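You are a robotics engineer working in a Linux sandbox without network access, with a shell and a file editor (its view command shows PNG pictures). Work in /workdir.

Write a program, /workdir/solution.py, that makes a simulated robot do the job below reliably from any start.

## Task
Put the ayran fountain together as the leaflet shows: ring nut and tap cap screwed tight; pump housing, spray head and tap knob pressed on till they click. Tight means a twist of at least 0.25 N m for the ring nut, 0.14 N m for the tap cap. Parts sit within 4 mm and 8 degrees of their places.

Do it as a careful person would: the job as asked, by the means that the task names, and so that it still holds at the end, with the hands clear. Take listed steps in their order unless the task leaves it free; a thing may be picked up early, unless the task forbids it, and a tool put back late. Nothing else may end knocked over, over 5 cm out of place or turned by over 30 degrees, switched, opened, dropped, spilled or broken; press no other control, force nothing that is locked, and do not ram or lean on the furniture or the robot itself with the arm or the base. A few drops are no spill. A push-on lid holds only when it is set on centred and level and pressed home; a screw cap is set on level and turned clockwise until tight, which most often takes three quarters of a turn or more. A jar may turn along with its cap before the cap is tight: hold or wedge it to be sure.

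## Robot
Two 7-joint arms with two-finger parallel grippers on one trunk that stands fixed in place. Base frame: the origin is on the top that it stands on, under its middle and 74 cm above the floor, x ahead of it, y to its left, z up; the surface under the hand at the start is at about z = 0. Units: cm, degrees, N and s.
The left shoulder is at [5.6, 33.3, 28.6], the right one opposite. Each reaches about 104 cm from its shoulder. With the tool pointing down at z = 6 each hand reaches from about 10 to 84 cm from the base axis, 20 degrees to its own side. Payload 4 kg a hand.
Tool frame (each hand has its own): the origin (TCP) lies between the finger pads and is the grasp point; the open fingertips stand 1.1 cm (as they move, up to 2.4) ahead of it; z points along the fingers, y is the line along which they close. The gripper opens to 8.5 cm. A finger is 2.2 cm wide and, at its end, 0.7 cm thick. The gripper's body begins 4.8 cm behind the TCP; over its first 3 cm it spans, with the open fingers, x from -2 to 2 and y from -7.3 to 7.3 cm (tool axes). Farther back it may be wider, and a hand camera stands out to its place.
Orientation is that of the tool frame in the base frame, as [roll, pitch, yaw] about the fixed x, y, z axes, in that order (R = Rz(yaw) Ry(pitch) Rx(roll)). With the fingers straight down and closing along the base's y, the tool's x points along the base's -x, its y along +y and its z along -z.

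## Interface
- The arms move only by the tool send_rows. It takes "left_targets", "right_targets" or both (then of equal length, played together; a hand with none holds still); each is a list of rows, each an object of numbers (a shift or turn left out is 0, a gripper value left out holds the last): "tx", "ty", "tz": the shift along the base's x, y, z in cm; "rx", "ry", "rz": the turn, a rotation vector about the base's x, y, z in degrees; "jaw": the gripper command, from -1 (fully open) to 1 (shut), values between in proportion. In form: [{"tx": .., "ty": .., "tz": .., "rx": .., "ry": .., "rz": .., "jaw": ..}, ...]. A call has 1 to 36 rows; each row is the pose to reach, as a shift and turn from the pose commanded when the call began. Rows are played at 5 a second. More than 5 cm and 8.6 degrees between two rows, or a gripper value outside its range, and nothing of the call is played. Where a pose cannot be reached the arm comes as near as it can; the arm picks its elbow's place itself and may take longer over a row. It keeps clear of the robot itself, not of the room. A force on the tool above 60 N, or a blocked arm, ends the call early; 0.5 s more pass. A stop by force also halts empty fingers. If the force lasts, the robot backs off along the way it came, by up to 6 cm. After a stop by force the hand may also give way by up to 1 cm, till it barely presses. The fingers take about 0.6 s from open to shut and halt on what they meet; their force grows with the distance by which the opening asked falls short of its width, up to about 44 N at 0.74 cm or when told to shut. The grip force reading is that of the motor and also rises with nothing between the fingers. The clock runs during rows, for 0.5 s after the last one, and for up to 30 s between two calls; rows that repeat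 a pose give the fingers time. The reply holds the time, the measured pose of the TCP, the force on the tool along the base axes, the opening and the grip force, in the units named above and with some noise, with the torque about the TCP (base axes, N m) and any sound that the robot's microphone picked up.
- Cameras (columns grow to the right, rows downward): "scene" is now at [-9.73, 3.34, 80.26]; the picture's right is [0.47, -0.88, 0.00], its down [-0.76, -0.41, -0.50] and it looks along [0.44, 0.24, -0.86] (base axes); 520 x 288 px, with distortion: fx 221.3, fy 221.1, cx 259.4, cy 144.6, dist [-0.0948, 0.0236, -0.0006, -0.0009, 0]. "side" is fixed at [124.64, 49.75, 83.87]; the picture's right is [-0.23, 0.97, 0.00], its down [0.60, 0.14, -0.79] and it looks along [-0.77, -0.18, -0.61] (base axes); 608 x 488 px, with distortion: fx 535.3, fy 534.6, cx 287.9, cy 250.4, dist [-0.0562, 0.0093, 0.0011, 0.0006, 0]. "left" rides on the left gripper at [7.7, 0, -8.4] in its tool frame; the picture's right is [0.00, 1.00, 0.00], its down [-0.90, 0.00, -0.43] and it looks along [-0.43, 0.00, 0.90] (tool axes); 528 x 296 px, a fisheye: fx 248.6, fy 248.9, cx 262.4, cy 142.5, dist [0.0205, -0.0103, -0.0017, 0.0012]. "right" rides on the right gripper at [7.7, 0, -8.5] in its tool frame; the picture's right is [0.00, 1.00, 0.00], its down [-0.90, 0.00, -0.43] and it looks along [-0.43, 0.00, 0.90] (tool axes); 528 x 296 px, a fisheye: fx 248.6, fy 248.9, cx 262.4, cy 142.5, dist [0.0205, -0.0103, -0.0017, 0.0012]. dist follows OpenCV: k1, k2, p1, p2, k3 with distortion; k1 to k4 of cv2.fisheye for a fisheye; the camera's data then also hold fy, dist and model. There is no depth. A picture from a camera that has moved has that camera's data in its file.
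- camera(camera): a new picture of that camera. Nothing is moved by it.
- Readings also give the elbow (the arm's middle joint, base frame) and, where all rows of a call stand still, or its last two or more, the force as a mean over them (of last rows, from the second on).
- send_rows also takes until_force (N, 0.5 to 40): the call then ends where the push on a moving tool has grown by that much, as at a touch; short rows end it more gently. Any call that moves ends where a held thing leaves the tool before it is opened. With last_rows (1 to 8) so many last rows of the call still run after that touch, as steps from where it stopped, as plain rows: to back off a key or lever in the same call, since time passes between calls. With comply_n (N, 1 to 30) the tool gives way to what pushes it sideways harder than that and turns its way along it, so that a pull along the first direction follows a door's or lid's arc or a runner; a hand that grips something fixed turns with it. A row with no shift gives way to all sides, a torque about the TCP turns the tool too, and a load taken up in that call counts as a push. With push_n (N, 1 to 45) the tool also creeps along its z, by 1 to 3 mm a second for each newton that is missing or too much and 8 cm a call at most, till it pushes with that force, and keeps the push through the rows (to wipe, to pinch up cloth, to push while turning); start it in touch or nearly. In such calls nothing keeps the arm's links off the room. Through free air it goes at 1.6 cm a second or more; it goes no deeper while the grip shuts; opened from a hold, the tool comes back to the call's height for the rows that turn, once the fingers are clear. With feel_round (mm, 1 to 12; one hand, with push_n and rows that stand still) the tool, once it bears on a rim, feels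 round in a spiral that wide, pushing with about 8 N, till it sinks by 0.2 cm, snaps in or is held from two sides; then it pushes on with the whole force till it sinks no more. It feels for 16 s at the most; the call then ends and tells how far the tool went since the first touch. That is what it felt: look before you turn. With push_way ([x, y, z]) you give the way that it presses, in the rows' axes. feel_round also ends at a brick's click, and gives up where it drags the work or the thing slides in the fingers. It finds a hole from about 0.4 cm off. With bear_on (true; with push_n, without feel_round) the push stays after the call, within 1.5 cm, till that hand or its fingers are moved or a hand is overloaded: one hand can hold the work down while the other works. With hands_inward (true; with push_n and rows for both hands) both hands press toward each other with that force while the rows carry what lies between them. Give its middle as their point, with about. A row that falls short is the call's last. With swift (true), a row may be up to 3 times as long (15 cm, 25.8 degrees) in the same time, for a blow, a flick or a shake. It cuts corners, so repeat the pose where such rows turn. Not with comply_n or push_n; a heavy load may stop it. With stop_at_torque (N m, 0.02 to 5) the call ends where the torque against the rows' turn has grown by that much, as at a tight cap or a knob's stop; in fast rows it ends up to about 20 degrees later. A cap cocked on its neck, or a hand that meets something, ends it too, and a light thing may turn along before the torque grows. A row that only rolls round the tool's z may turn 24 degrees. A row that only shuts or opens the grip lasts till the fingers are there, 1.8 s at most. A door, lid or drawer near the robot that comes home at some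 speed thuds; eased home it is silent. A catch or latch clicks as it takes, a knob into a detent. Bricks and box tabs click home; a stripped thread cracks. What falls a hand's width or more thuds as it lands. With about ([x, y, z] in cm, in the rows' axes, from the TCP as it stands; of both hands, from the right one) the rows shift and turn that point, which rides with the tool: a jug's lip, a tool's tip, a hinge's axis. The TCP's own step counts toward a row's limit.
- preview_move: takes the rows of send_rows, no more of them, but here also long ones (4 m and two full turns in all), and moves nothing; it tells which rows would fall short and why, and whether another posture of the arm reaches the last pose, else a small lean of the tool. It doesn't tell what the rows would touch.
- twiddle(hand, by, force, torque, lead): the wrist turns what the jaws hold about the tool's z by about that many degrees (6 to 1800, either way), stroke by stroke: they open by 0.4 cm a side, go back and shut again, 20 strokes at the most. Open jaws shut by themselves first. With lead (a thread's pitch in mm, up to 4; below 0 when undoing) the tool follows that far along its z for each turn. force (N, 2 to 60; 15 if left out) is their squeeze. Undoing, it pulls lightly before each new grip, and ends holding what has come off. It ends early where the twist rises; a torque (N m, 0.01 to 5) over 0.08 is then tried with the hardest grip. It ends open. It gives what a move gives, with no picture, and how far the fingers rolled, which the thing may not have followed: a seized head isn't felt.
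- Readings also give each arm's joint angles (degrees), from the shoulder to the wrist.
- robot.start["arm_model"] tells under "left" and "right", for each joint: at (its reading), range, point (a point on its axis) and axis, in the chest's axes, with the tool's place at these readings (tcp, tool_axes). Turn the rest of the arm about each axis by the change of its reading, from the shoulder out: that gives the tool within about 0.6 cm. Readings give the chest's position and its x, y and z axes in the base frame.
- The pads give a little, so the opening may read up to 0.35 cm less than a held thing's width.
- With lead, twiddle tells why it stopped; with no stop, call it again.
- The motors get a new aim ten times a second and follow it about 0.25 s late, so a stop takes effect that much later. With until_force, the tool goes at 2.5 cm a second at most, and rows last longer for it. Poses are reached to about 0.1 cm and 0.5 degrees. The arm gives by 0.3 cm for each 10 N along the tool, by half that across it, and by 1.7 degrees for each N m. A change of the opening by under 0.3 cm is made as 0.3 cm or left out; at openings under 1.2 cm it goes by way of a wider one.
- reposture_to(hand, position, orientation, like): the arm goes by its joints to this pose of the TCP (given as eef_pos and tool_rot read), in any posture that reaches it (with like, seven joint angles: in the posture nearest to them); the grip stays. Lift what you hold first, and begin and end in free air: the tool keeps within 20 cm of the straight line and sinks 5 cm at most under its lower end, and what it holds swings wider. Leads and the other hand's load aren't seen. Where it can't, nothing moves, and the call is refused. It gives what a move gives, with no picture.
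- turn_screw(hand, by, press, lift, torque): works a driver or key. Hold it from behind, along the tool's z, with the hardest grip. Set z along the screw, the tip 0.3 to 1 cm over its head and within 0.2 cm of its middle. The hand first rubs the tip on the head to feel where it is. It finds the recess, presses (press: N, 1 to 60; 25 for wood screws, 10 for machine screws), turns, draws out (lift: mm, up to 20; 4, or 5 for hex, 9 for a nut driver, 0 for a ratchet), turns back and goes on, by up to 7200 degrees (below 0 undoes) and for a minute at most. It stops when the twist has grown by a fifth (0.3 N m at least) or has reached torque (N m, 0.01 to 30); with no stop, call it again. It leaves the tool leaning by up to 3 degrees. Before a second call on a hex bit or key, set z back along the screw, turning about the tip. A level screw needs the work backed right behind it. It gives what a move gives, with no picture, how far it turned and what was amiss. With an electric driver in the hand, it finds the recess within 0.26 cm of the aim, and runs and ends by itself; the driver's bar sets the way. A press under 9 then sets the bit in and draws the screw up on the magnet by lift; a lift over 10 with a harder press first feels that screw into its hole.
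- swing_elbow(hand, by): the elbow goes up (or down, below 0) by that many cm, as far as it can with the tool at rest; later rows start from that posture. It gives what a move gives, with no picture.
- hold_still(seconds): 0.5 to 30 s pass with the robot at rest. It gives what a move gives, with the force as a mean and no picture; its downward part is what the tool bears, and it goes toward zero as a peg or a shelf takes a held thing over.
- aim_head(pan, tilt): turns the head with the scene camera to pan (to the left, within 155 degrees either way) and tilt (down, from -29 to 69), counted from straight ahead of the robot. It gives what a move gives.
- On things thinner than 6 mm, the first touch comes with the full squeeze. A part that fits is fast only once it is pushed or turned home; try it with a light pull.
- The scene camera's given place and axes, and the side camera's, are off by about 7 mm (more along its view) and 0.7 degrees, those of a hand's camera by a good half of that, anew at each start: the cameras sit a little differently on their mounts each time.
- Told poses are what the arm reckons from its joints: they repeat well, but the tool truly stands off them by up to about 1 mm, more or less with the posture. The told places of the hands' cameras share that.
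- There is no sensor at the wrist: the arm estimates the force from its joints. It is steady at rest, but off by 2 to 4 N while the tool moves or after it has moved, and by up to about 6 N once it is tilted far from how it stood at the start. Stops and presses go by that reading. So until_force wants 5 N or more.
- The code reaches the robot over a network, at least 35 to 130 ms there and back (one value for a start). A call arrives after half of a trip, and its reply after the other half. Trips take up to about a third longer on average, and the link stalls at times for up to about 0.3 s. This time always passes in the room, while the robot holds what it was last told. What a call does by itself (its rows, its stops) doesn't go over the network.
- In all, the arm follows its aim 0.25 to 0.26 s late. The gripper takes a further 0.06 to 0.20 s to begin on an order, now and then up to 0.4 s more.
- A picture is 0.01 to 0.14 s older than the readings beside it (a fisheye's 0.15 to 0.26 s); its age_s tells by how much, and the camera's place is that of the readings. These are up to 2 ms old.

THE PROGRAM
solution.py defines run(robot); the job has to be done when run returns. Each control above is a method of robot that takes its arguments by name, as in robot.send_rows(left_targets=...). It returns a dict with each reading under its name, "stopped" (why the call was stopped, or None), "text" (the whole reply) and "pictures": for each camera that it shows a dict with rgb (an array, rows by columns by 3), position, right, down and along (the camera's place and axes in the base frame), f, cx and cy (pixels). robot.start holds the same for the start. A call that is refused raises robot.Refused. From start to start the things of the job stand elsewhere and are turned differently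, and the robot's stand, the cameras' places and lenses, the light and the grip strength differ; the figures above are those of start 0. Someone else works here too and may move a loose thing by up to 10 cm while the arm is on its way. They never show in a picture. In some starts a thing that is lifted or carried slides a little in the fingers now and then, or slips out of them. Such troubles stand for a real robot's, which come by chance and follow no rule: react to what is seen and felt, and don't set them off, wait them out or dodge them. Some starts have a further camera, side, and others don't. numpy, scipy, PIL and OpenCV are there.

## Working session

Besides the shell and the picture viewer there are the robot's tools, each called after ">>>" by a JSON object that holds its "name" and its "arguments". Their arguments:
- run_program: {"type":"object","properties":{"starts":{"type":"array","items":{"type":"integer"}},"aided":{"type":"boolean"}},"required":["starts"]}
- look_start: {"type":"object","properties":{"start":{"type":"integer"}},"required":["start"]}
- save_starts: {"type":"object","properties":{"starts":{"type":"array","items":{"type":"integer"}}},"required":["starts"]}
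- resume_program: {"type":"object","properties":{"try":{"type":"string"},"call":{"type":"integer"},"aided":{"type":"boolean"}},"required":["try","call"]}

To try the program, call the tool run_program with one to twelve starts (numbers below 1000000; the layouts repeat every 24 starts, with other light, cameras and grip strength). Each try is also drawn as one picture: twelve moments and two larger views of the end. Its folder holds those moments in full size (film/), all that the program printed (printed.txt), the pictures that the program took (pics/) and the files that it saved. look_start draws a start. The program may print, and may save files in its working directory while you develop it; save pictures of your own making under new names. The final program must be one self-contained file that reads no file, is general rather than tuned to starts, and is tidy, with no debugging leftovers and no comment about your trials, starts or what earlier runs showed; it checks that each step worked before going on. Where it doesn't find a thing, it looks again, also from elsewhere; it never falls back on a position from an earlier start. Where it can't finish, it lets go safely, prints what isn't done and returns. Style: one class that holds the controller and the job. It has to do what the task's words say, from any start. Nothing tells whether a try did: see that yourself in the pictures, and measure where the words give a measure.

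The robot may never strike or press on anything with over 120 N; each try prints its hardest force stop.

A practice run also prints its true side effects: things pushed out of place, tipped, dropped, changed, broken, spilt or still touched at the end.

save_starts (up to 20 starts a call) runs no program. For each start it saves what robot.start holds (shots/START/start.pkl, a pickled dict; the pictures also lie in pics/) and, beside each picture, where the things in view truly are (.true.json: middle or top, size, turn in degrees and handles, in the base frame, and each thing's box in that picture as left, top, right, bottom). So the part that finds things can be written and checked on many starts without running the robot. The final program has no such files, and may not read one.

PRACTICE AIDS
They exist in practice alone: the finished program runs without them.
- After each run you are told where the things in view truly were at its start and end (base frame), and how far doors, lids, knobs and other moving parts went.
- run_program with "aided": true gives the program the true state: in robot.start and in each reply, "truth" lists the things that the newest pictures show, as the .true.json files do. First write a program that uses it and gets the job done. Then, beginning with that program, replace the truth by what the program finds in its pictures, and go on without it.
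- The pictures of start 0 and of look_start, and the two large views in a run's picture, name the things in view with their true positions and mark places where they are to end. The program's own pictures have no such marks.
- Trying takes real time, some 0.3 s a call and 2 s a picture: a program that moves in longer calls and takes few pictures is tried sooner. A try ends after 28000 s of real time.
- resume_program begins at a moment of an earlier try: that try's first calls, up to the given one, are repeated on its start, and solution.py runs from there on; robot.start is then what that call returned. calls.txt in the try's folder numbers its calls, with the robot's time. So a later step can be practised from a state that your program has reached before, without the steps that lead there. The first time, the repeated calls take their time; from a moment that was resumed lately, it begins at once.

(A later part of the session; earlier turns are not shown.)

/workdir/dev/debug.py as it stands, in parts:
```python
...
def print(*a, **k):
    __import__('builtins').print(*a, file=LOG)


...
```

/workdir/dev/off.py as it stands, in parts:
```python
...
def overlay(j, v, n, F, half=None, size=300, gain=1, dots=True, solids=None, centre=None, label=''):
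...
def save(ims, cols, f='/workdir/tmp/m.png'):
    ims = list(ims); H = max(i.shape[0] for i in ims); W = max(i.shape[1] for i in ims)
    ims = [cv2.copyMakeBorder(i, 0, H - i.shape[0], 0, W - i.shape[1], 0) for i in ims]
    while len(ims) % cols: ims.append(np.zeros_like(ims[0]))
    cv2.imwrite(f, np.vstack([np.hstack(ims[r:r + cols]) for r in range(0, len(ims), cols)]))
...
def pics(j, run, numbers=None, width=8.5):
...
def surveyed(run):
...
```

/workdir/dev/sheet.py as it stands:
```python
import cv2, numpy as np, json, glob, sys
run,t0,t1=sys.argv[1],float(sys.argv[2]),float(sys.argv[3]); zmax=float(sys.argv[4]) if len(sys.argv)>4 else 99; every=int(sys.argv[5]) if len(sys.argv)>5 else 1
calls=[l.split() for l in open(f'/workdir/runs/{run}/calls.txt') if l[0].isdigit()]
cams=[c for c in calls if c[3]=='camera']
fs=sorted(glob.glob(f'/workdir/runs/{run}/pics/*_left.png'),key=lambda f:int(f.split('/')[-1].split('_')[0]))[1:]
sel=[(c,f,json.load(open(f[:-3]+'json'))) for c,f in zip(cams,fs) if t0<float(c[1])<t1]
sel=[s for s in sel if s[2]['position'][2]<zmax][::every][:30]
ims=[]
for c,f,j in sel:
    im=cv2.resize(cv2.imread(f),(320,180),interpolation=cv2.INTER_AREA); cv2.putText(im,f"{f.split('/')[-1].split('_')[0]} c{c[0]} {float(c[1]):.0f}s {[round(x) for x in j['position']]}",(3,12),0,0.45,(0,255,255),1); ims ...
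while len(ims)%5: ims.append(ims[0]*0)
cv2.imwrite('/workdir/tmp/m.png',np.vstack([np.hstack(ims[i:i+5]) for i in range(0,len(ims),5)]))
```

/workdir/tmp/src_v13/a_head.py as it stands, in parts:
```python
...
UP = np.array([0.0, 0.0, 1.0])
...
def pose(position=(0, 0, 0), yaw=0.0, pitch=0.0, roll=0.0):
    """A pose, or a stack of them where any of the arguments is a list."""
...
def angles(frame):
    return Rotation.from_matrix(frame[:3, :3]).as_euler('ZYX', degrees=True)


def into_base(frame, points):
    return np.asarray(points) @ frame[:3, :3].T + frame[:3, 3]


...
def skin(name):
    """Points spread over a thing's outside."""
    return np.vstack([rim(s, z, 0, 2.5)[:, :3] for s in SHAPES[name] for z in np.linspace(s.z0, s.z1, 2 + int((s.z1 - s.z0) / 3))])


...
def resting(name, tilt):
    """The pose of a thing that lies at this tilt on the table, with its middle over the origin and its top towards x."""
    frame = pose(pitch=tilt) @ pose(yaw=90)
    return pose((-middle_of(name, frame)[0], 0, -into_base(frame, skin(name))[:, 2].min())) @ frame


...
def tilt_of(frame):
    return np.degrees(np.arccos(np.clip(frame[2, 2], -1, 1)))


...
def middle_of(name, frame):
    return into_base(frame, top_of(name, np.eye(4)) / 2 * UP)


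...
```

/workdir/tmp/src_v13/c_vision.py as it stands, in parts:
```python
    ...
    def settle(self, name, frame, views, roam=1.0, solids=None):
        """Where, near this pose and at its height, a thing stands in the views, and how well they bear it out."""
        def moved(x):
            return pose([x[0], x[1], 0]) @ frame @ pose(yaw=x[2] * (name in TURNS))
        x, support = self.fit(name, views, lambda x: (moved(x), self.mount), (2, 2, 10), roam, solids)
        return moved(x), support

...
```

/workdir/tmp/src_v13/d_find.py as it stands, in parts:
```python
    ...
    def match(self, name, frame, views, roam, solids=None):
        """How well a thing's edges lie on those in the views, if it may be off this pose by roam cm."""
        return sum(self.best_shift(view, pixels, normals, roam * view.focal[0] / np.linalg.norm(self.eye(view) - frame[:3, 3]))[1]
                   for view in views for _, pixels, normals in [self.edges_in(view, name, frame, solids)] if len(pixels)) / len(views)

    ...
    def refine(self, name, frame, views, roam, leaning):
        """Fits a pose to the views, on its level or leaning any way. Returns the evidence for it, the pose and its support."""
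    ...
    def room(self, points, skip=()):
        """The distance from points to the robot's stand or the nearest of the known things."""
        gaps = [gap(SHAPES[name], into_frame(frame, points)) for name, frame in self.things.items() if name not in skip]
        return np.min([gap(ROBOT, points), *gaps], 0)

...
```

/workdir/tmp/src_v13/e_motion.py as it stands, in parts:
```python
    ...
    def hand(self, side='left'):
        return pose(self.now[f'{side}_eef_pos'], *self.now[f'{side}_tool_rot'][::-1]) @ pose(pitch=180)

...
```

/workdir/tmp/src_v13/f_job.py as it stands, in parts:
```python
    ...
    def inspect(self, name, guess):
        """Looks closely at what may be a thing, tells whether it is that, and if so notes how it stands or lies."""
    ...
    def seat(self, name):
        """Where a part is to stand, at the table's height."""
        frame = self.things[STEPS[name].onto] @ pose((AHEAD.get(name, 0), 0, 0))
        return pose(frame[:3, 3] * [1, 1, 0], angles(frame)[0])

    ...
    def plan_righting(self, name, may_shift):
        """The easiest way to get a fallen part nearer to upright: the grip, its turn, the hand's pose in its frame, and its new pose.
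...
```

View /workdir/tmp/m.png

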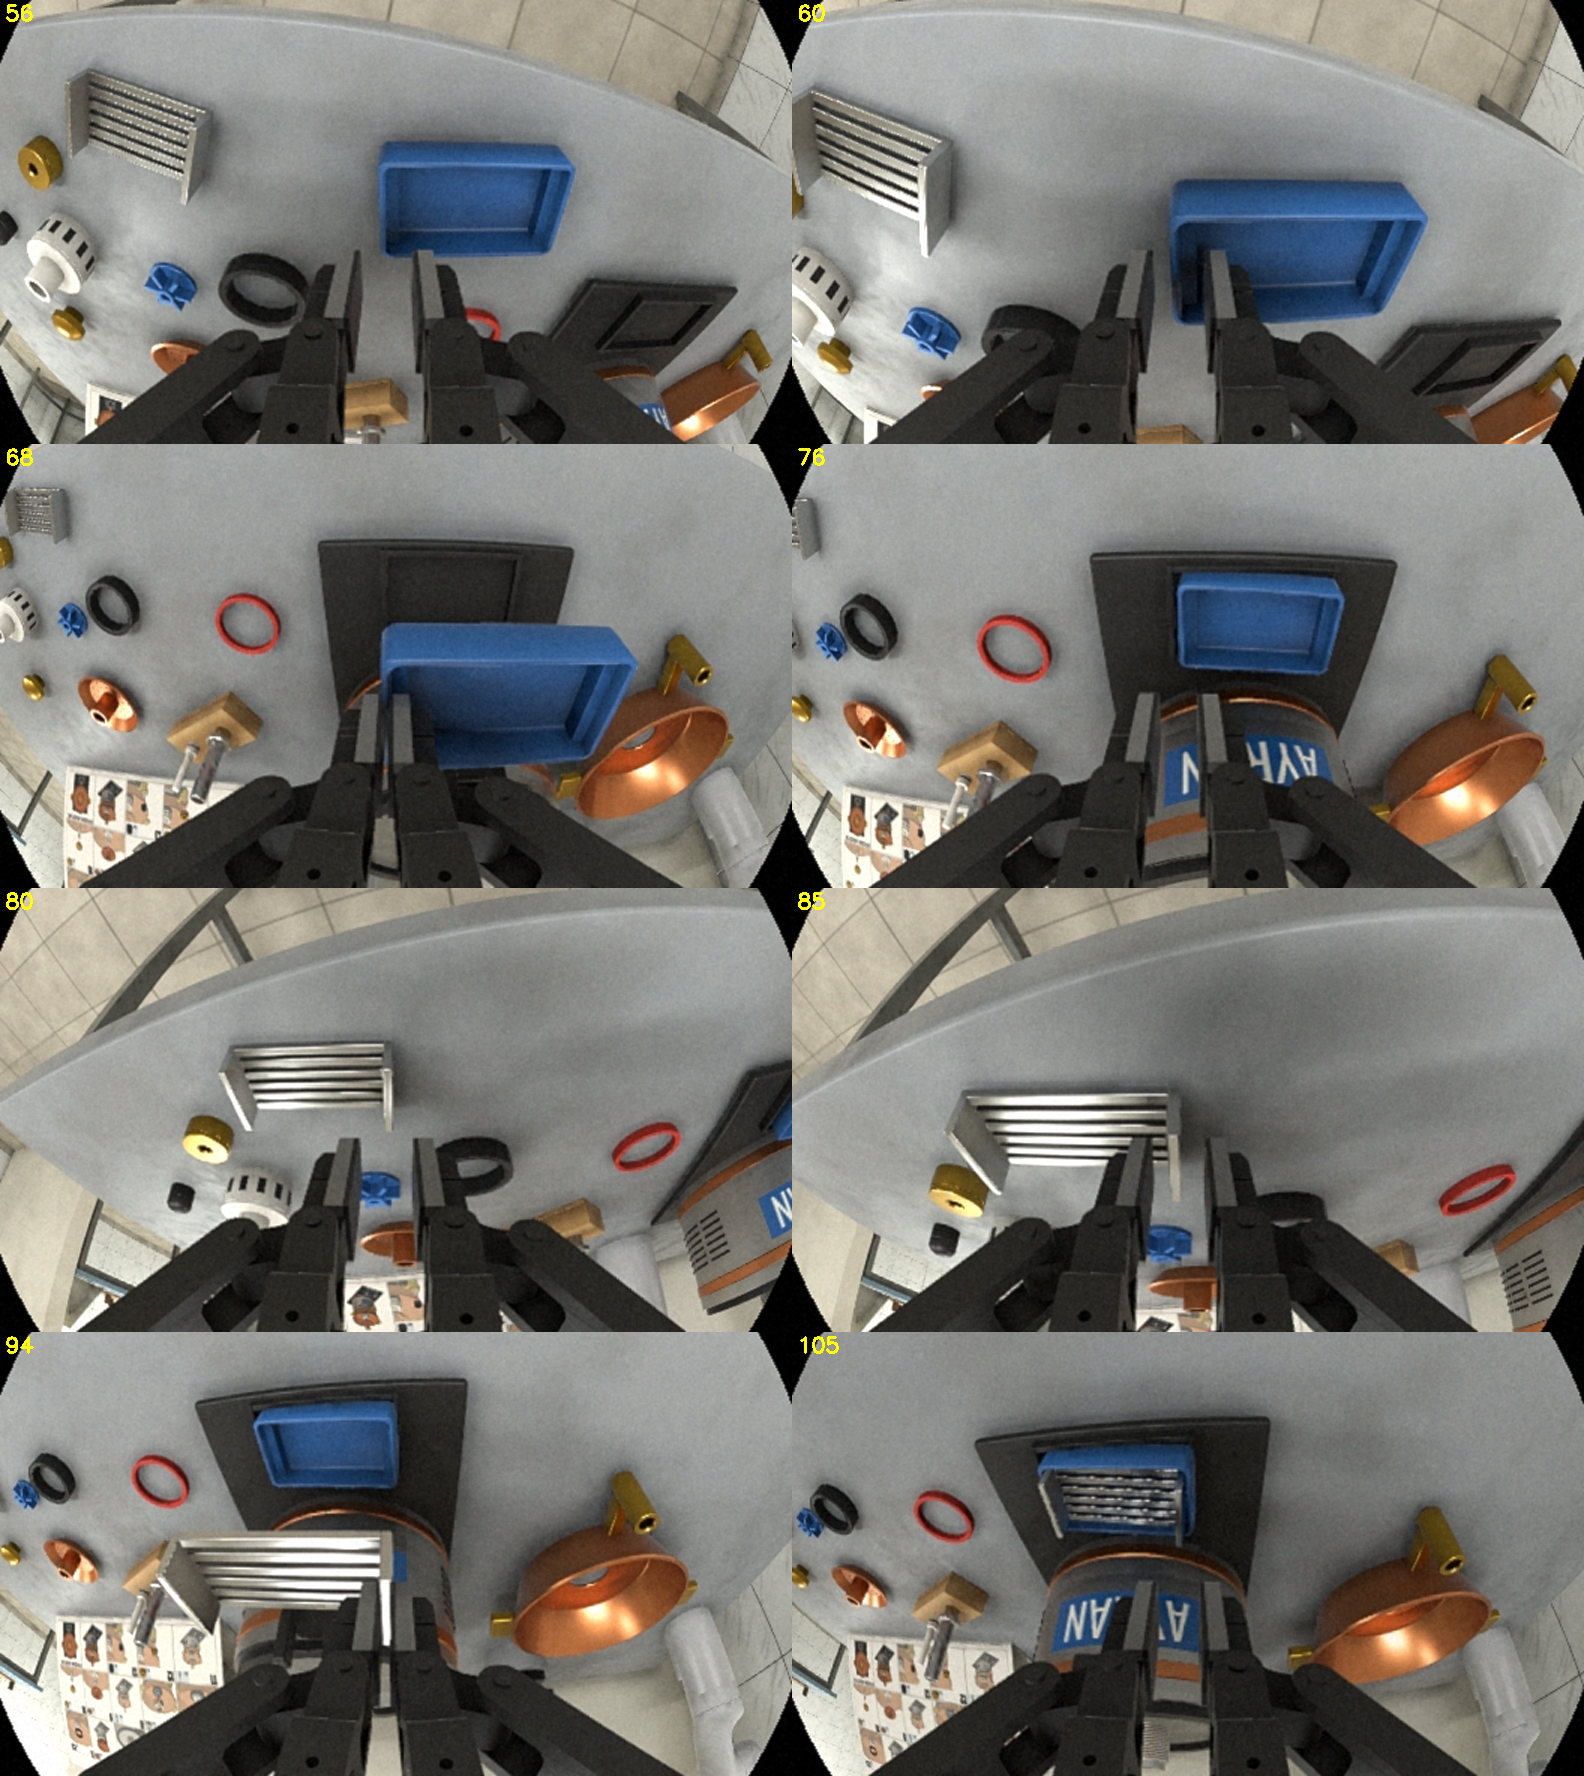

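```bash
cd /workdir; cat > dev/t375.py <<'E'
from off import *
import sys
run=sys.argv[1]
j,high=surveyed(run)
print('fountain', j.things['fountain'][:3,3].round(2), angles(j.things['fountain']).round(2))
print('seat', j.seat('tray')[:3,3].round(2))
V={v.n:v for v in pics(j,run,range(54,110),1.8)}
print(list(V))
ks=list(V)
tray0=j.things['tray']
for k in ks[:2]:
    s,sup=j.settle('tray',tray0,[V[k]],1.0); print(k,'tray on table',s[:3,3].round(2),angles(s).round(1),round(sup,2), 'in hand', (np.linalg.inv(V[k].hand)@s)[:3,3].round(2))
    tray0=s
grasp=np.linalg.inv(V[ks[1]].hand)@s
del j.things['tray']
v=V[ks[2]]
load=v.hand@grasp
print('load', load[:3,3].round(2), angles(load).round(1))
e,f,sup=j.refine('tray',load,[v],0.3,True); print('held', f[:3,3].round(2), angles(f).round(1), round(sup,2), 'rel', (np.linalg.inv(load)@f)[:3,3].round(2))
for k in ks[2:4]:
    s,sup=j.settle('fountain',j.things['fountain'],[V[k]],0.6); print(k,'fountain',s[:3,3].round(2),angles(s).round(2),round(sup,2),'seat',(s@pose((14.8,0,0)))[:3,3].round(2))
ex=j.seat('tray')@pose(1.2*UP)
for k in (ks[3],ks[6]):
    s,sup=j.settle('tray',ex,[V[k]],0.5); print(k,'tray level',(np.linalg.inv(ex)@s)[:3,3].round(2),angles(np.linalg.inv(ex)@s).round(1),round(sup,2))
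    e,s,sup=j.refine('tray',ex,[V[k]],0.3,True); print(k,'tray lean',(np.linalg.inv(ex)@s)[:3,3].round(2),angles(np.linalg.inv(ex)@s).round(1),round(sup,2))
e,s,sup=j.refine('tray',ex,[V[ks[3]],V[ks[6]]],0.3,True); print('both tray lean',(np.linalg.inv(ex)@s)[:3,3].round(2),angles(np.linalg.inv(ex)@s).round(1),round(sup,2))
E
cd dev; python t375.py 066_start375; python t375.py 066_start376
```

```text
fountain [26.52 22.98  0.  ] [1.21 0.   0.  ]
seat [41.32 23.29  0.  ]
[56, 60, 68, 76, 80, 85, 94, 105]
56 tray on table [49.53 43.24  0.  ] [-169.3    0.     0. ] 0.89 in hand [-0.4   4.13 -9.35]
60 tray on table [49.54 43.24  0.  ] [-168.8    0.     0. ] 0.77 in hand [-0.31  4.3  -4.41]
load [44.42 23.39 14.94] [-178.3   -0.1   -0.3]
held [44.51 23.41 15.04] [-179.     0.1   -1. ] 0.78 rel [-0.09 -0.02  0.1 ]
68 fountain [26.67 22.96  0.  ] [1.16 0.   0.  ] 0.5 seat [41.47 23.26  0.  ]
76 fountain [26.71 22.92  0.  ] [1.23 0.   0.  ] 0.66 seat [41.51 23.24  0.  ]
76 tray level [-0.12 -0.21  0.  ] [-2.6  0.   0. ] 0.73
76 tray lean [-0.36 -0.33 -0.14] [ 0.2  3.  -6.2] 0.9
94 tray level [-0.14 -0.12  0.  ] [-2.8  0.   0. ] 0.78
94 tray lean [ 0.15 -0.39  0.49] [ 0.4  0.2 -5.9] 0.89
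both tray lean [ 0.11 -0.35  0.43] [ 0.4  0.2 -5.9] 0.91
fountain [28.26 24.89  0.  ] [-0.73  0.    0.  ]
seat [43.06 24.7   0.  ]
[55, 57, 60, 64, 72, 80, 84, 89, 97, 105, 109]
55 tray on table [49.51 43.55  0.  ] [-172.3    0.     0. ] 0.0 in hand [-20.17  12.02 -27.29]
57 tray on table [49.51 43.55  0.  ] [-172.3    0.     0. ] 0.0 in hand [-22.26  20.08 -29.23]
load [ 70.03  21.68 -24.03] [105.2  -1.6  12.2]
held [ 70.03  21.68 -24.03] [105.2  -1.6  12.2] 0.0 rel [ 0. -0. -0.]
60 fountain [28.71 25.1   0.  ] [-0.84  0.    0.  ] 0.93 seat [43.51 24.88  0.  ]
64 fountain [28.26 25.29  0.  ] [-1.61  0.    0.  ] 0.82 seat [43.05 24.87  0.  ]
64 tray level [-0.32  1.09  0.  ] [-1.4  0.   0. ] 0.54
64 tray lean [0.38 0.26 0.89] [-30.4  10.2  13.7] 0.38
84 tray level [-0.37 -0.39  0.  ] [0.7 0.  0. ] 0.79
84 tray lean [-1.79 -1.82 -0.27] [ 20.1 -12.1  -6.6] 0.28
both tray lean [-4.89 -5.65 -2.28] [-4.8  1.7  2.9] 0.26
```

```bash
cd /workdir; cat runs/066_start374/printed.txt; wc -l runs/066_start374/calls.txt; grep -v -E 'send_rows$|camera$|reposture_to$' runs/066_start374/calls.txt | head; python dev/sheet.py 066_start374 85 330
```

```text
tray: it slipped out of the fingers
tray: the fingers did not close on it
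tray: the fingers did not close on it
tray: the fingers did not close on it
tray: the fingers did not close on it
tray: the fingers did not close on it
tray: the fingers did not close on it
tray: the fingers did not close on it
Not done: tray, grid, gasket, basin, nut, impeller, housing, riser, dish, head, piston, cap, knob
254 runs/066_start374/calls.txt
109 212.3 s swing_elbow
134 261.5 s swing_elbow
162 323.5 s swing_elbow
193 390.3 s swing_elbow
197 405.8 s swing_elbow
219 451.7 s swing_elbow
247 513.3 s swing_elbow
```

View /workdir/tmp/m.png

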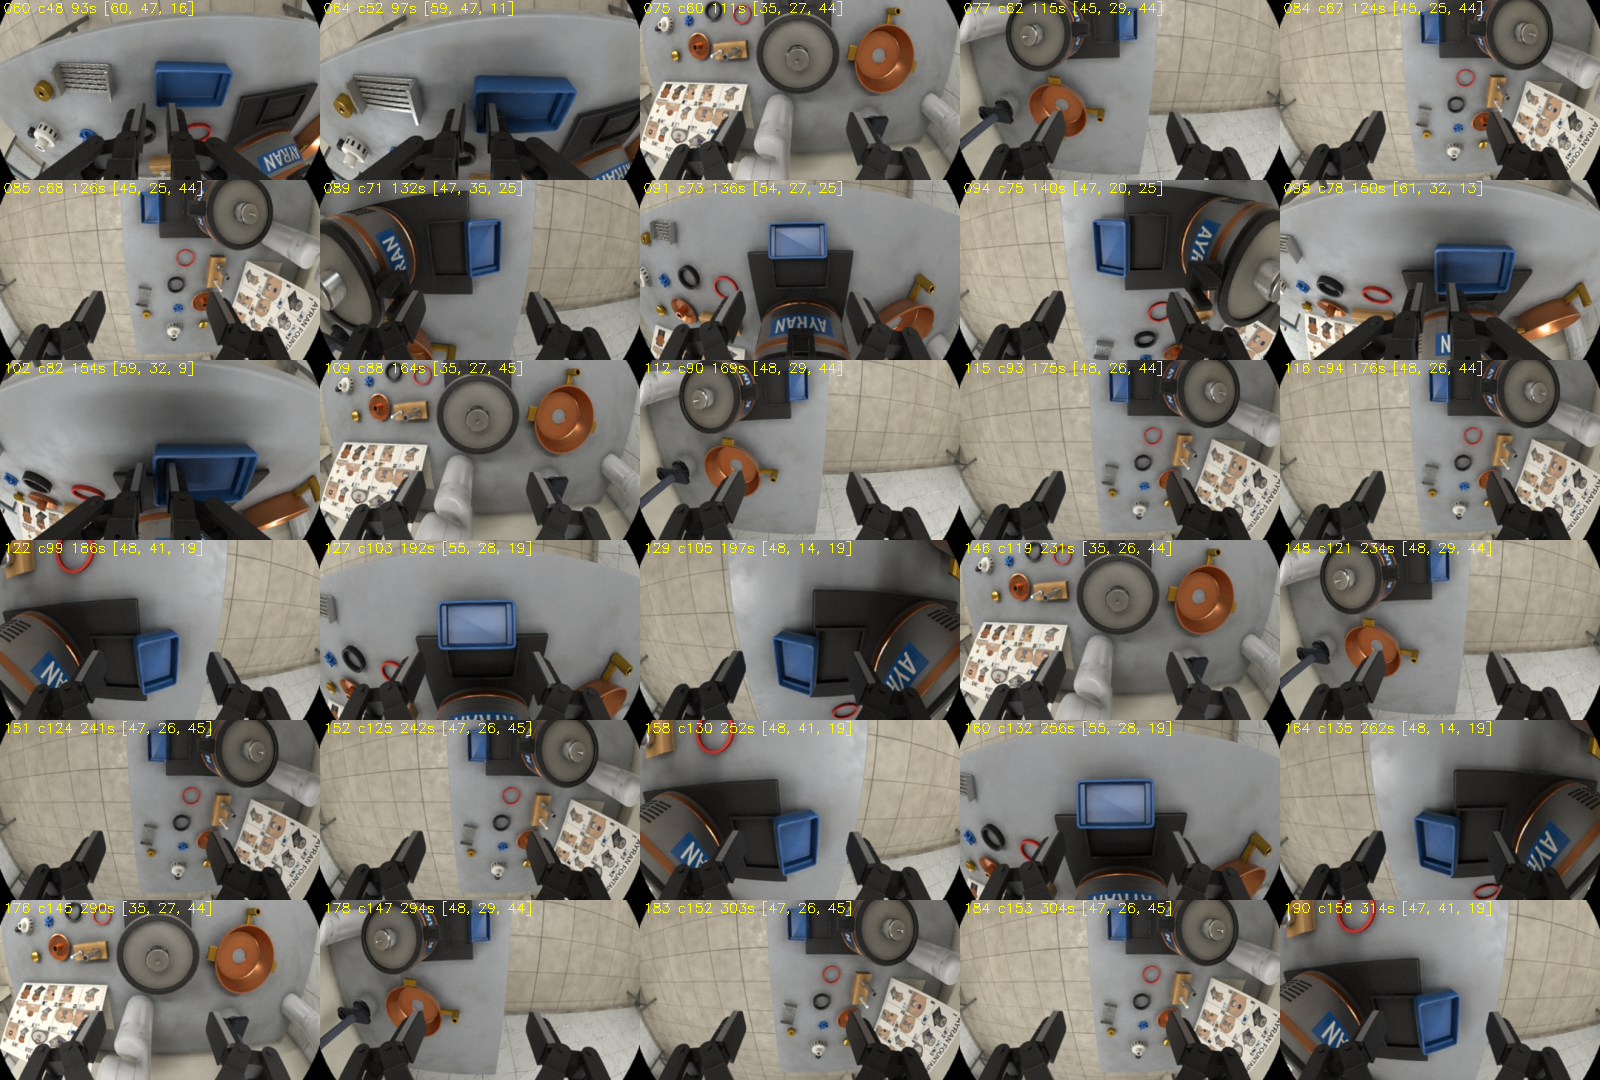

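```bash
cd /workdir; sed -n 150,400p src/a_head.py
```

```text
def into_frame(frame, points):
    return (np.asarray(points) - frame[:3, 3]) @ frame[:3, :3]


def spread_over(frames, points):
    """Points of a frame, in the base frame, for each of a stack of its poses."""
    return points @ frames[:, :3, :3].transpose(0, 2, 1) + frames[:, None, :3, 3]


def tip_reach(width):
    """How far the fingertips stand ahead of the TCP at this opening."""
    return np.sqrt(5.75 ** 2 - (width / 2 - 0.565) ** 2) - 3.3


def hand_spheres(width):
    """Rows of [x, y, z, radius] that cover a hand at this opening."""
    tip, pad = -tip_reach(width), width / 2
    finger = [(x, pad + 0.35, tip + z, 0.38) for x in (-0.75, 0, 0.75) for z in (0.38, 1.0, 1.6, 2.2)]
    finger += [(x, pad + 0.9, tip + z, 0.45) for x in (-0.4, 0.4) for z in (1.1, 2.0)]
    finger += [(x, pad + y, tip + z, r) for x in (-0.6, 0.6) for y, z, r in ((0.6, 3.1, 0.65), (1.0, 4.0, 0.9))]
    finger += [(x, y, z, r) for x in (-0.7, 0.7)
               for y, z, r in ((pad + 1.9, tip + 5.3, 1.3), (pad / 2 + 3.6, tip / 2 + 6.4, 1.4), (5.4, 8.2, 1.5))]
    body = [(0, y, 7.2, 2.4) for y in (-2, 2)] + [(0, 0, 11.5, 4.2), (-8.3, 0, 9.7, 2), (-6, 0, 13, 3.6), (3.5, 0, 10.3, 2.4)]
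    body += [(0, 0, z, 4.8) for z in (15, 19, 23, 27, 31)]
    return np.array(finger + [(x, -y, z, r) for x, y, z, r in finger] + body)


def gap(solids, points):
    """Distance from points, in a shape's own frame, to that shape; below 0 inside it."""
    nearest = np.full(points.shape[:-1], np.inf)
    for s in solids:
        x, y, z = abs(points[..., 0] - s.x) - s.half_x, abs(points[..., 1] - s.y) - s.half_y, points[..., 2]
        side = np.hypot(np.maximum(x, 0), np.maximum(y, 0)) + np.minimum(np.maximum(x, y), 0)
        side -= np.interp(z, (s.z0, s.z1), (s.r0, s.r1))
        if s.wall:
            side = np.maximum(side, -side - s.wall)
        over = np.maximum(s.z0 - z, z - s.z1)
        nearest = np.minimum(nearest, np.hypot(np.maximum(side, 0), np.maximum(over, 0)) + np.minimum(np.maximum(side, over), 0))
    return nearest


def line(start, end, spacing):
    """Rows of [point, tangent] along a straight edge."""
    step = np.subtract(end, start)
    length = np.linalg.norm(step)
    count = max(int(length / spacing), 1)
    return np.c_[start + np.outer((np.arange(count) + 0.5) / count, step), np.tile(step / length, (count, 1))]


def corners(s, z, inset=0.0):
    return [s.x, s.y, z] + np.array([(1, 1, 0), (-1, 1, 0), (-1, -1, 0), (1, -1, 0)]) * [s.half_x - inset, s.half_y - inset, 0]


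def rim(s, z, inset, spacing):
    """Rows of [point, tangent] round a solid at a height, that far inside its skin."""
    if s.half_x:
        ends = corners(s, z, inset)
        return np.vstack([line(ends[i - 1], ends[i], spacing) for i in range(4)])
    radius = np.interp(z, (s.z0, s.z1), (s.r0, s.r1)) - inset
    turn = np.linspace(0, 360, int(np.clip(2 * np.pi * radius / spacing, 12, 96)), endpoint=False)
    return np.c_[[s.x, s.y, z] + radius * heading(turn), heading(turn + 90)]


def sides(s, eye):
    """The ends of the upright lines along which an eye may see a solid end."""
    if s.half_x:
        return zip(corners(s, s.z0), corners(s, s.z1))
    away = eye[:2] - (s.x, s.y)
    grazing = (s.r0 - (s.r0 - s.r1) / (s.z1 - s.z0) * (eye[2] - s.z0)) / (np.linalg.norm(away) + 1e-6)
    if abs(grazing) >= 1:
        return []
    outward = heading(np.degrees(np.arctan2(away[1], away[0]) + np.arccos(grazing) * np.array([-1, 1])))
    return zip([s.x, s.y, s.z0] + s.r0 * outward, [s.x, s.y, s.z1] + s.r1 * outward)


def outline(solids, eye, spacing):
    """Rows of [point, tangent] along the edges that an eye sees of a shape, in its own frame."""
    creases, contours = [np.empty((0, 6))], [np.empty((0, 6))]
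    for s in solids:
        if 'f' in s.edges and spacing < 0.4:
            continue
        underside = 'b' in s.edges and eye[2] < s.z0
        for inset in {0.0, s.wall}:
            if 't' in s.edges:
                creases.append(rim(s, s.z1, inset, spacing))
            if underside:
                creases.append(rim(s, s.z0, inset, spacing))
            if 'r' in s.edges:
                contours += [rim(s, z, inset, spacing) for z in [s.z0] * (not underside) + [s.z1] * ('t' not in s.edges)]
        if 's' in s.edges:
            contours += [line(foot, top, 1.5 * spacing) for foot, top in sides(s, eye)]
    creases, contours = np.vstack(creases), np.vstack(contours)
    contours = contours[unhidden(solids, contours[:, :3], 2 * contours[:, :3] - eye)]
    edges = np.vstack([creases, contours])
    return edges[unhidden(solids, edges[:, :3], eye)]


def unhidden(solids, points, eye, steps=np.linspace(0.25, 4.5, 36) ** 2):
    """Whether the sight from each point to the eye is free of a shape at these distances."""
    rays = eye - points
    rays = rays / np.linalg.norm(rays, axis=-1, keepdims=True)
    return gap(solids, points[:, None] + rays[:, None] * steps[:, None]).min(-1) > -0.012


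@cache
def skin(name):
    """Points spread over a thing's outside."""
    return np.vstack([rim(s, z, 0, 2.5)[:, :3] for s in SHAPES[name] for z in np.linspace(s.z0, s.z1, 2 + int((s.z1 - s.z0) / 3))])


@cache
def resting(name, tilt):
    """The pose of a thing that lies at this tilt on the table, with its middle over the origin and its top towards x."""
    frame = pose(pitch=tilt) @ pose(yaw=90)
    return pose((-middle_of(name, frame)[0], 0, -into_base(frame, skin(name))[:, 2].min())) @ frame


def rests_of(name):
    """The tilts at which a thing can rest on the table by itself."""
    return FALLS[name].rests if name in FALLS else (0,)


def tilt_of(frame):
    return np.degrees(np.arccos(np.clip(frame[2, 2], -1, 1)))


def top_of(name, frame):
    return into_base(frame, skin(name))[:, 2].max()


def apart(frame, other):
    return np.linalg.norm((frame - other)[:3, 3])


def middle_of(name, frame):
    return into_base(frame, top_of(name, np.eye(4)) / 2 * UP)


def eased(name, frame):
    """A leaning thing's pose once it is turned a little more upright about the highest point of its foot."""
    foot = into_base(frame, skin(name)[skin(name)[:, 2] == 0])
    hinge = pose(foot[foot[:, 2].argmax()], np.degrees(np.arctan2(frame[1, 2], frame[0, 2])))
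    return hinge @ pose(pitch=-min(tilt_of(frame), 16)) @ np.linalg.inv(hinge) @ frame


def alike(name, frame, other):
    """Whether two poses of a thing are much the same, apart from a turn about its own z."""
    return np.linalg.norm(middle_of(name, frame) - middle_of(name, other)) < 0.45 and frame[:3, 2] @ other[:3, 2] > np.cos(np.radians(6))


def tip_height(hands, opening, width):
    """How high the fingertips' lowest corner comes at poses of a hand that closes from an opening to a width."""
    ends = [(x, y, -tip_reach(width)) for x in (-FINGER / 2, FINGER / 2) for y in (-opening / 2 - 0.6, opening / 2 + 0.6)]
    return hands[..., 2, 3] + (hands[..., 2, :3] @ np.transpose(ends)).min(-1)


def righting_holds(name, tilt, aim, leans=(-30, -20, -10, 0, 5, 9, 13, 20, 30)):
    """The grips, and a hand's poses in a fallen part's frame, with which it can be taken at one tilt and left at another."""
    rests = resting(name, tilt), resting(name, aim)
    if name == 'gasket':  # it squashes, so its wall is pinched, from above or from outside
        grip = Grip(0.38, 2.6, 1.8, 0.85, 0)
        for roll, way in product((0, -70, -80, -90), (0, 180)):
            yield grip, pose((0, grip.aside, grip.height), roll=roll) @ pose((tip_reach(grip.width) - 0.35) * UP, way)
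    for (place, width), way, lean in product(FALLS[name].pinches.items(), (1, -1), leans):
        grip, pinch, reach = Grip(place, 0, width + 1.5, width, lean), place * UP, tip_reach(width)
        hand = pose(into_base(rests[0], pinch), 90 - 90 * way, lean + way * (tilt - aim) / 2)
        hold = np.linalg.inv(rests[0]) @ hand @ pose((reach - 0.9) * UP)
        for rest in rests:
            hold = pose(max(0.15 - tip_height(rest @ hold, grip.opening, width), 0) * rest[2, :3]) @ hold
        spheres = hand_spheres(grip.opening)
        if into_frame(hold, pinch)[2] > -reach and min(gap(SHAPES[name], into_base(hold, spheres[:, :3])) - spheres[:, 3]) > 0:
            yield grip, hold


def joints(hands, side):
    """The arm's joint angles, with the elbow up, at poses of its hand."""
    sign = SIDES[side]
    x, y, z = (hands[..., :3, 3] + WRIST * hands[..., :3, 2] - SHOULDER * [1, sign, 1]).T
    bend = np.arccos(np.clip((x * x + y * y + z * z - UPPER_ARM ** 2 - FOREARM ** 2) / (2 * UPPER_ARM * FOREARM), -1, 1))
    lift = np.arctan2(np.hypot(x, y), z) - np.arctan2(FOREARM * np.sin(bend), UPPER_ARM + FOREARM * np.cos(bend))
    swing, lift, bend = np.degrees([np.arctan2(y, x), lift, bend])
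    wrist = np.linalg.inv(pose(yaw=swing, pitch=lift + bend)) @ hands @ pose(pitch=180)
    roll, tilt, twist = Rotation.from_matrix(wrist[..., :3, :3]).as_euler('ZYZ', degrees=True).T
    return np.stack([-sign * swing, lift, 0 * lift, bend, sign * roll, tilt, sign * (twist % 360 - 180)], -1)


def upper_arm(hands, side):
    """The way from the shoulder to the elbow, with the elbow up, at poses of a hand."""
    swing, lift = joints(hands, side).T[:2]
    return UPPER_ARM * pose(yaw=-SIDES[side] * swing, pitch=lift)[..., :3, 2]


def strain(hands, side):
    """How far poses of a hand take its arm towards the joints' limits, or its elbow behind the robot; 0 where it is at ease."""
    swing, lift, _, bend, roll, tilt, twist = joints(hands, side).T
    elbow = SHOULDER[0] + UPPER_ARM * np.sin(np.radians(lift)) * np.where(lift < 0, 1, np.cos(np.radians(swing)))
    beyond = np.array([abs(swing) - 115, 25 - bend, bend - 136, abs(roll) - 100, 20 - tilt, tilt - 106, abs(twist) - 145, -4 - elbow])
    return (np.maximum(beyond / 6, 0) ** 2).sum(0)


def winding(arm, side):
    """About what yaw these joint angles give a hand, counted on through whole turns."""
    return -SIDES[side] * (arm[..., 0] + arm[..., 6]) - 180


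def stance(hand, side, arm=None):
    """A hand's pose as a stance whose yaw tells how far the wrist is wound."""
    yaw, pitch, roll = angles(hand)
    wound = winding(joints(hand, side) if arm is None else np.array(arm), side)
    return np.r_[hand[:3, 3], yaw + 360 * round((wound - yaw) / 360), pitch, roll]


def backed(place, distance):
    """A stance drawn back along its own z."""
    return place + np.r_[distance * pose((0, 0, 0), *place[3:])[:3, 2], 0, 0, 0]


def arc(start, end, bulge, side):
    """Stances along which the wrist swings round the shoulder, farther out by a share on the way."""
    shares = np.linspace(0, 1, 25)
    places = start + np.outer(shares, end - start)
    wrists = places[:, :3] + WRIST * pose((0, 0, 0), *places[:, 3:].T)[:, :3, 2] - SHOULDER * [1, SIDES[side], 1]
    straight = wrists[:, 0] + 1j * wrists[:, 1]
    detour = straight[0] * (straight[-1] / straight[0]) ** shares * (1 + bulge * np.sin(np.pi * shares)) - straight
    places[:, :2] += np.c_[detour.real, detour.imag]
    return places


def paced(legs, step):
    """Poses along legs of stances, no more than step cm and 8 degrees apart."""
    places = []
    for leg in map(np.array, legs):
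        change = abs(np.diff(leg, axis=0))
        effort = np.maximum(np.linalg.norm(change[:, :3], axis=1) / step, np.hypot(change[:, 3] + change[:, 5], change[:, 4]) / 8)
        effort = np.r_[0, np.cumsum(effort + 1e-9)]
        marks = np.linspace(0, effort[-1], 1 + int(np.ceil(effort[-1])))[1:]
        places.append(np.transpose([np.interp(marks, effort, column) for column in leg.T]))
    places = np.vstack(places)
    return pose(places[:, :3], *places[:, 3:].T)


def sample(image, pixels):
    pixels = pixels.astype(np.float32)
    return cv2.remap(image, pixels[..., 0], pixels[..., 1], cv2.INTER_LINEAR)


def ramp(value, zero, one):
    return np.clip((value - zero) / (one - zero), 0, 1)
```

```bash
cd /workdir; cat > dev/t374.py <<'E'
from off import *
run='066_start374'
j,high=surveyed(run)
j.note=lambda *w: print('   ',*[np.r_[x[:3,3].round(2),angles(x).round(1)] if isinstance(x,np.ndarray) and x.shape==(4,4) else x for x in w])
print('fountain', j.things['fountain'][:3,3].round(2), angles(j.things['fountain']).round(2))
V={v.n:v for v in pics(j,run,range(54,400),8.5)}
print(list(V))
for ks in ((89,91,94),(122,127,129),(158,160,164)):
    j.close_views=lambda name: [V[k] for k in ks]
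    print(j.inspect('tray',pose((47.3,27.7,0),1)))
    f=j.things['tray']; print('tray',f[:3,3].round(2),angles(f).round(1),middle_of('tray',f).round(2))
    if tilt_of(f)>1:
        p=j.plan_righting('tray',True); print(p[0])
E
cd dev; python t374.py; ls ../runs/066_start374/film; sed -n 100,125p ../runs/066_start374/calls.txt
```

```text
fountain [26.99 26.56 -0.  ] [1.1 0.  0. ]
[55, 57, 60, 64, 75, 77, 84, 85, 89, 91, 94, 98, 102, 109, 112, 115, 116, 122, 127, 129, 146, 148, 151, 152, 158, 160, 164, 176, 178, 183, 184, 190, 192, 195, 210, 212, 217, 218, 224, 226, 229, 240, 243, 246, 247, 252, 254, 258, 269, 271, 276, 277, 283, 285, 288]
          lie [(0, 1.1, 0.62, 105), (0, 1.1, 0.64, 103), (172, 1.5, 0.76, 98), (180, 1.1, 0.75, 95)]
    inspected tray [  47.42   27.44    0.   -179.3     0.      0.  ] 0.6209866400063357
True
tray [47.42 27.44  0.  ] [-179.3    0.     0. ] [47.42 27.44  1.1 ]
          lie [(172, 1.7, 0.73, 104), (0, 1.1, 0.51, 64), (0, 1.1, 0.51, 45), (158, 2.7, 0.48, 21)]
    inspected tray [  47.57   27.66    2.83 -179.2    -8.3  -179.2 ] 0.7291254657193249
True
tray [47.57 27.66  2.83] [-179.2   -8.3 -179.2] [47.41 27.64  1.74]
    righting tray 172 cost 20.7 least 20.1 (180, 1.1, 20, array([5.5]), array([ 48.,  27.,   3., -93.,  23.,  -9.]), array([ 49.,  44.,   2., -90.,  24.,   0.]))
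Grip(height=1.1, aside=0, opening=7.1, width=5.6, lean=20)
          lie [(171, 1.8, 0.75, 119), (0, 1.1, 0.56, 75), (0, 1.1, 0.48, 46), (158, 2.7, 0.48, 21)]
    inspected tray [  47.55   27.8     2.86 -179.     -9.3  -179.9 ] 0.7501176858715718
True
tray [47.55 27.8   2.86] [-179.    -9.3 -179.9] [47.37 27.8   1.78]
    righting tray 171 cost 19.3 least 19.0 (180, 1.1, 9, array([5.1]), array([  48.,   28.,    3., -267.,   13.,   10.]), array([  49.,   44.,    2., -270.,   14.,    0.]))
Grip(height=1.1, aside=0, opening=7.1, width=5.6, lean=9)
00_0s.png
01_24s.png
02_47s.png
03_72s.png
04_111s.png
05_140s.png
06_180s.png
07_231s.png
08_290s.png
09_352s.png
10_450s.png
11_534s.png
100 189.1 s send_rows
101 190.9 s reposture_to
102 192.1 s send_rows
103 192.1 s camera
104 196.8 s send_rows
105 196.8 s camera
106 206.9 s send_rows
107 208.8 s send_rows
108 210.6 s send_rows
109 212.3 s swing_elbow
110 214.1 s send_rows
111 217.2 s send_rows
112 218.3 s send_rows
113 220.8 s send_rows
114 222.5 s send_rows
115 225.2 s send_rows
116 227.2 s send_rows
117 229.1 s send_rows
118 230.8 s send_rows
119 230.9 s camera
120 234.4 s send_rows
121 234.4 s camera
122 237.7 s send_rows
123 240.6 s send_rows
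124 240.7 s camera
125 242.1 s camera
```

```bash
cd /workdir; cat > dev/t374b.py <<'E'
from off import *
run='066_start374'
j,high=surveyed(run)
V={v.n:v for v in pics(j,run,range(54,400),8.5)}
del j.things['tray']
ims=[]
for ks in ((89,91,94),(122,127,129)):
    views=[V[k] for k in ks]
    for tilt in (10,20,30,40):
        f=pose((47.3,27.7,0),1)@resting('tray',tilt)
        m=j.match('tray',f,views[:2],1.0)
        e,g,s=j.refine('tray',f,views,1.0,True)
        print(tilt,round(m,2),round(e),round(s,2),middle_of('tray',g).round(2),angles(g).round(1),round(tilt_of(g)), j.room(into_base(g,skin('tray')),('tray',)).min().round(2), into_base(g,skin('tray'))[:,2].min().round(2))
        if tilt==20: ims+=[overlay(j,v,'tray',g,size=400) for v in views]
    for t in (0,180): print(t, j.match('tray',pose((47.3,27.7,0),1)@resting('tray',t),views[:2],1.0))
save(ims,3)
E
cd dev; python t374b.py
```

```text
10 0.15 -94 0.28 [45.57 27.47  3.88] [97.7  9.7 16.3] 19 0.37 1.36
20 0.17 -257 0.32 [45.9  27.87  4.65] [93.3  3.7 32.6] 33 1.55 1.22
30 0.22 -296 0.31 [45.93 27.87  4.63] [91.3  0.6 30.7] 31 1.68 1.37
40 0.26 -258 0.32 [45.87 27.91  4.73] [91.  -0.3 35.6] 36 1.83 1.21
0 0.14379875171875703
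180 0.1537658177551136
10 0.17 -96 0.33 [45.76 28.36  2.62] [99.2 26.1 17.3] 31 -0.31 -0.36
20 0.21 -76 0.31 [46.04 28.38  3.14] [87.8 -9.9 25.2] 27 0.37 0.03
30 0.24 -78 0.31 [46.39 26.16  3.76] [90.7 -0.4 41.4] 41 1.07 -0.05
40 0.25 -72 0.32 [46.41 26.2   4.02] [89.5 -2.6 41.3] 41 1.18 0.16
0 0.17485101919341528
180 0.1661128135779681
```

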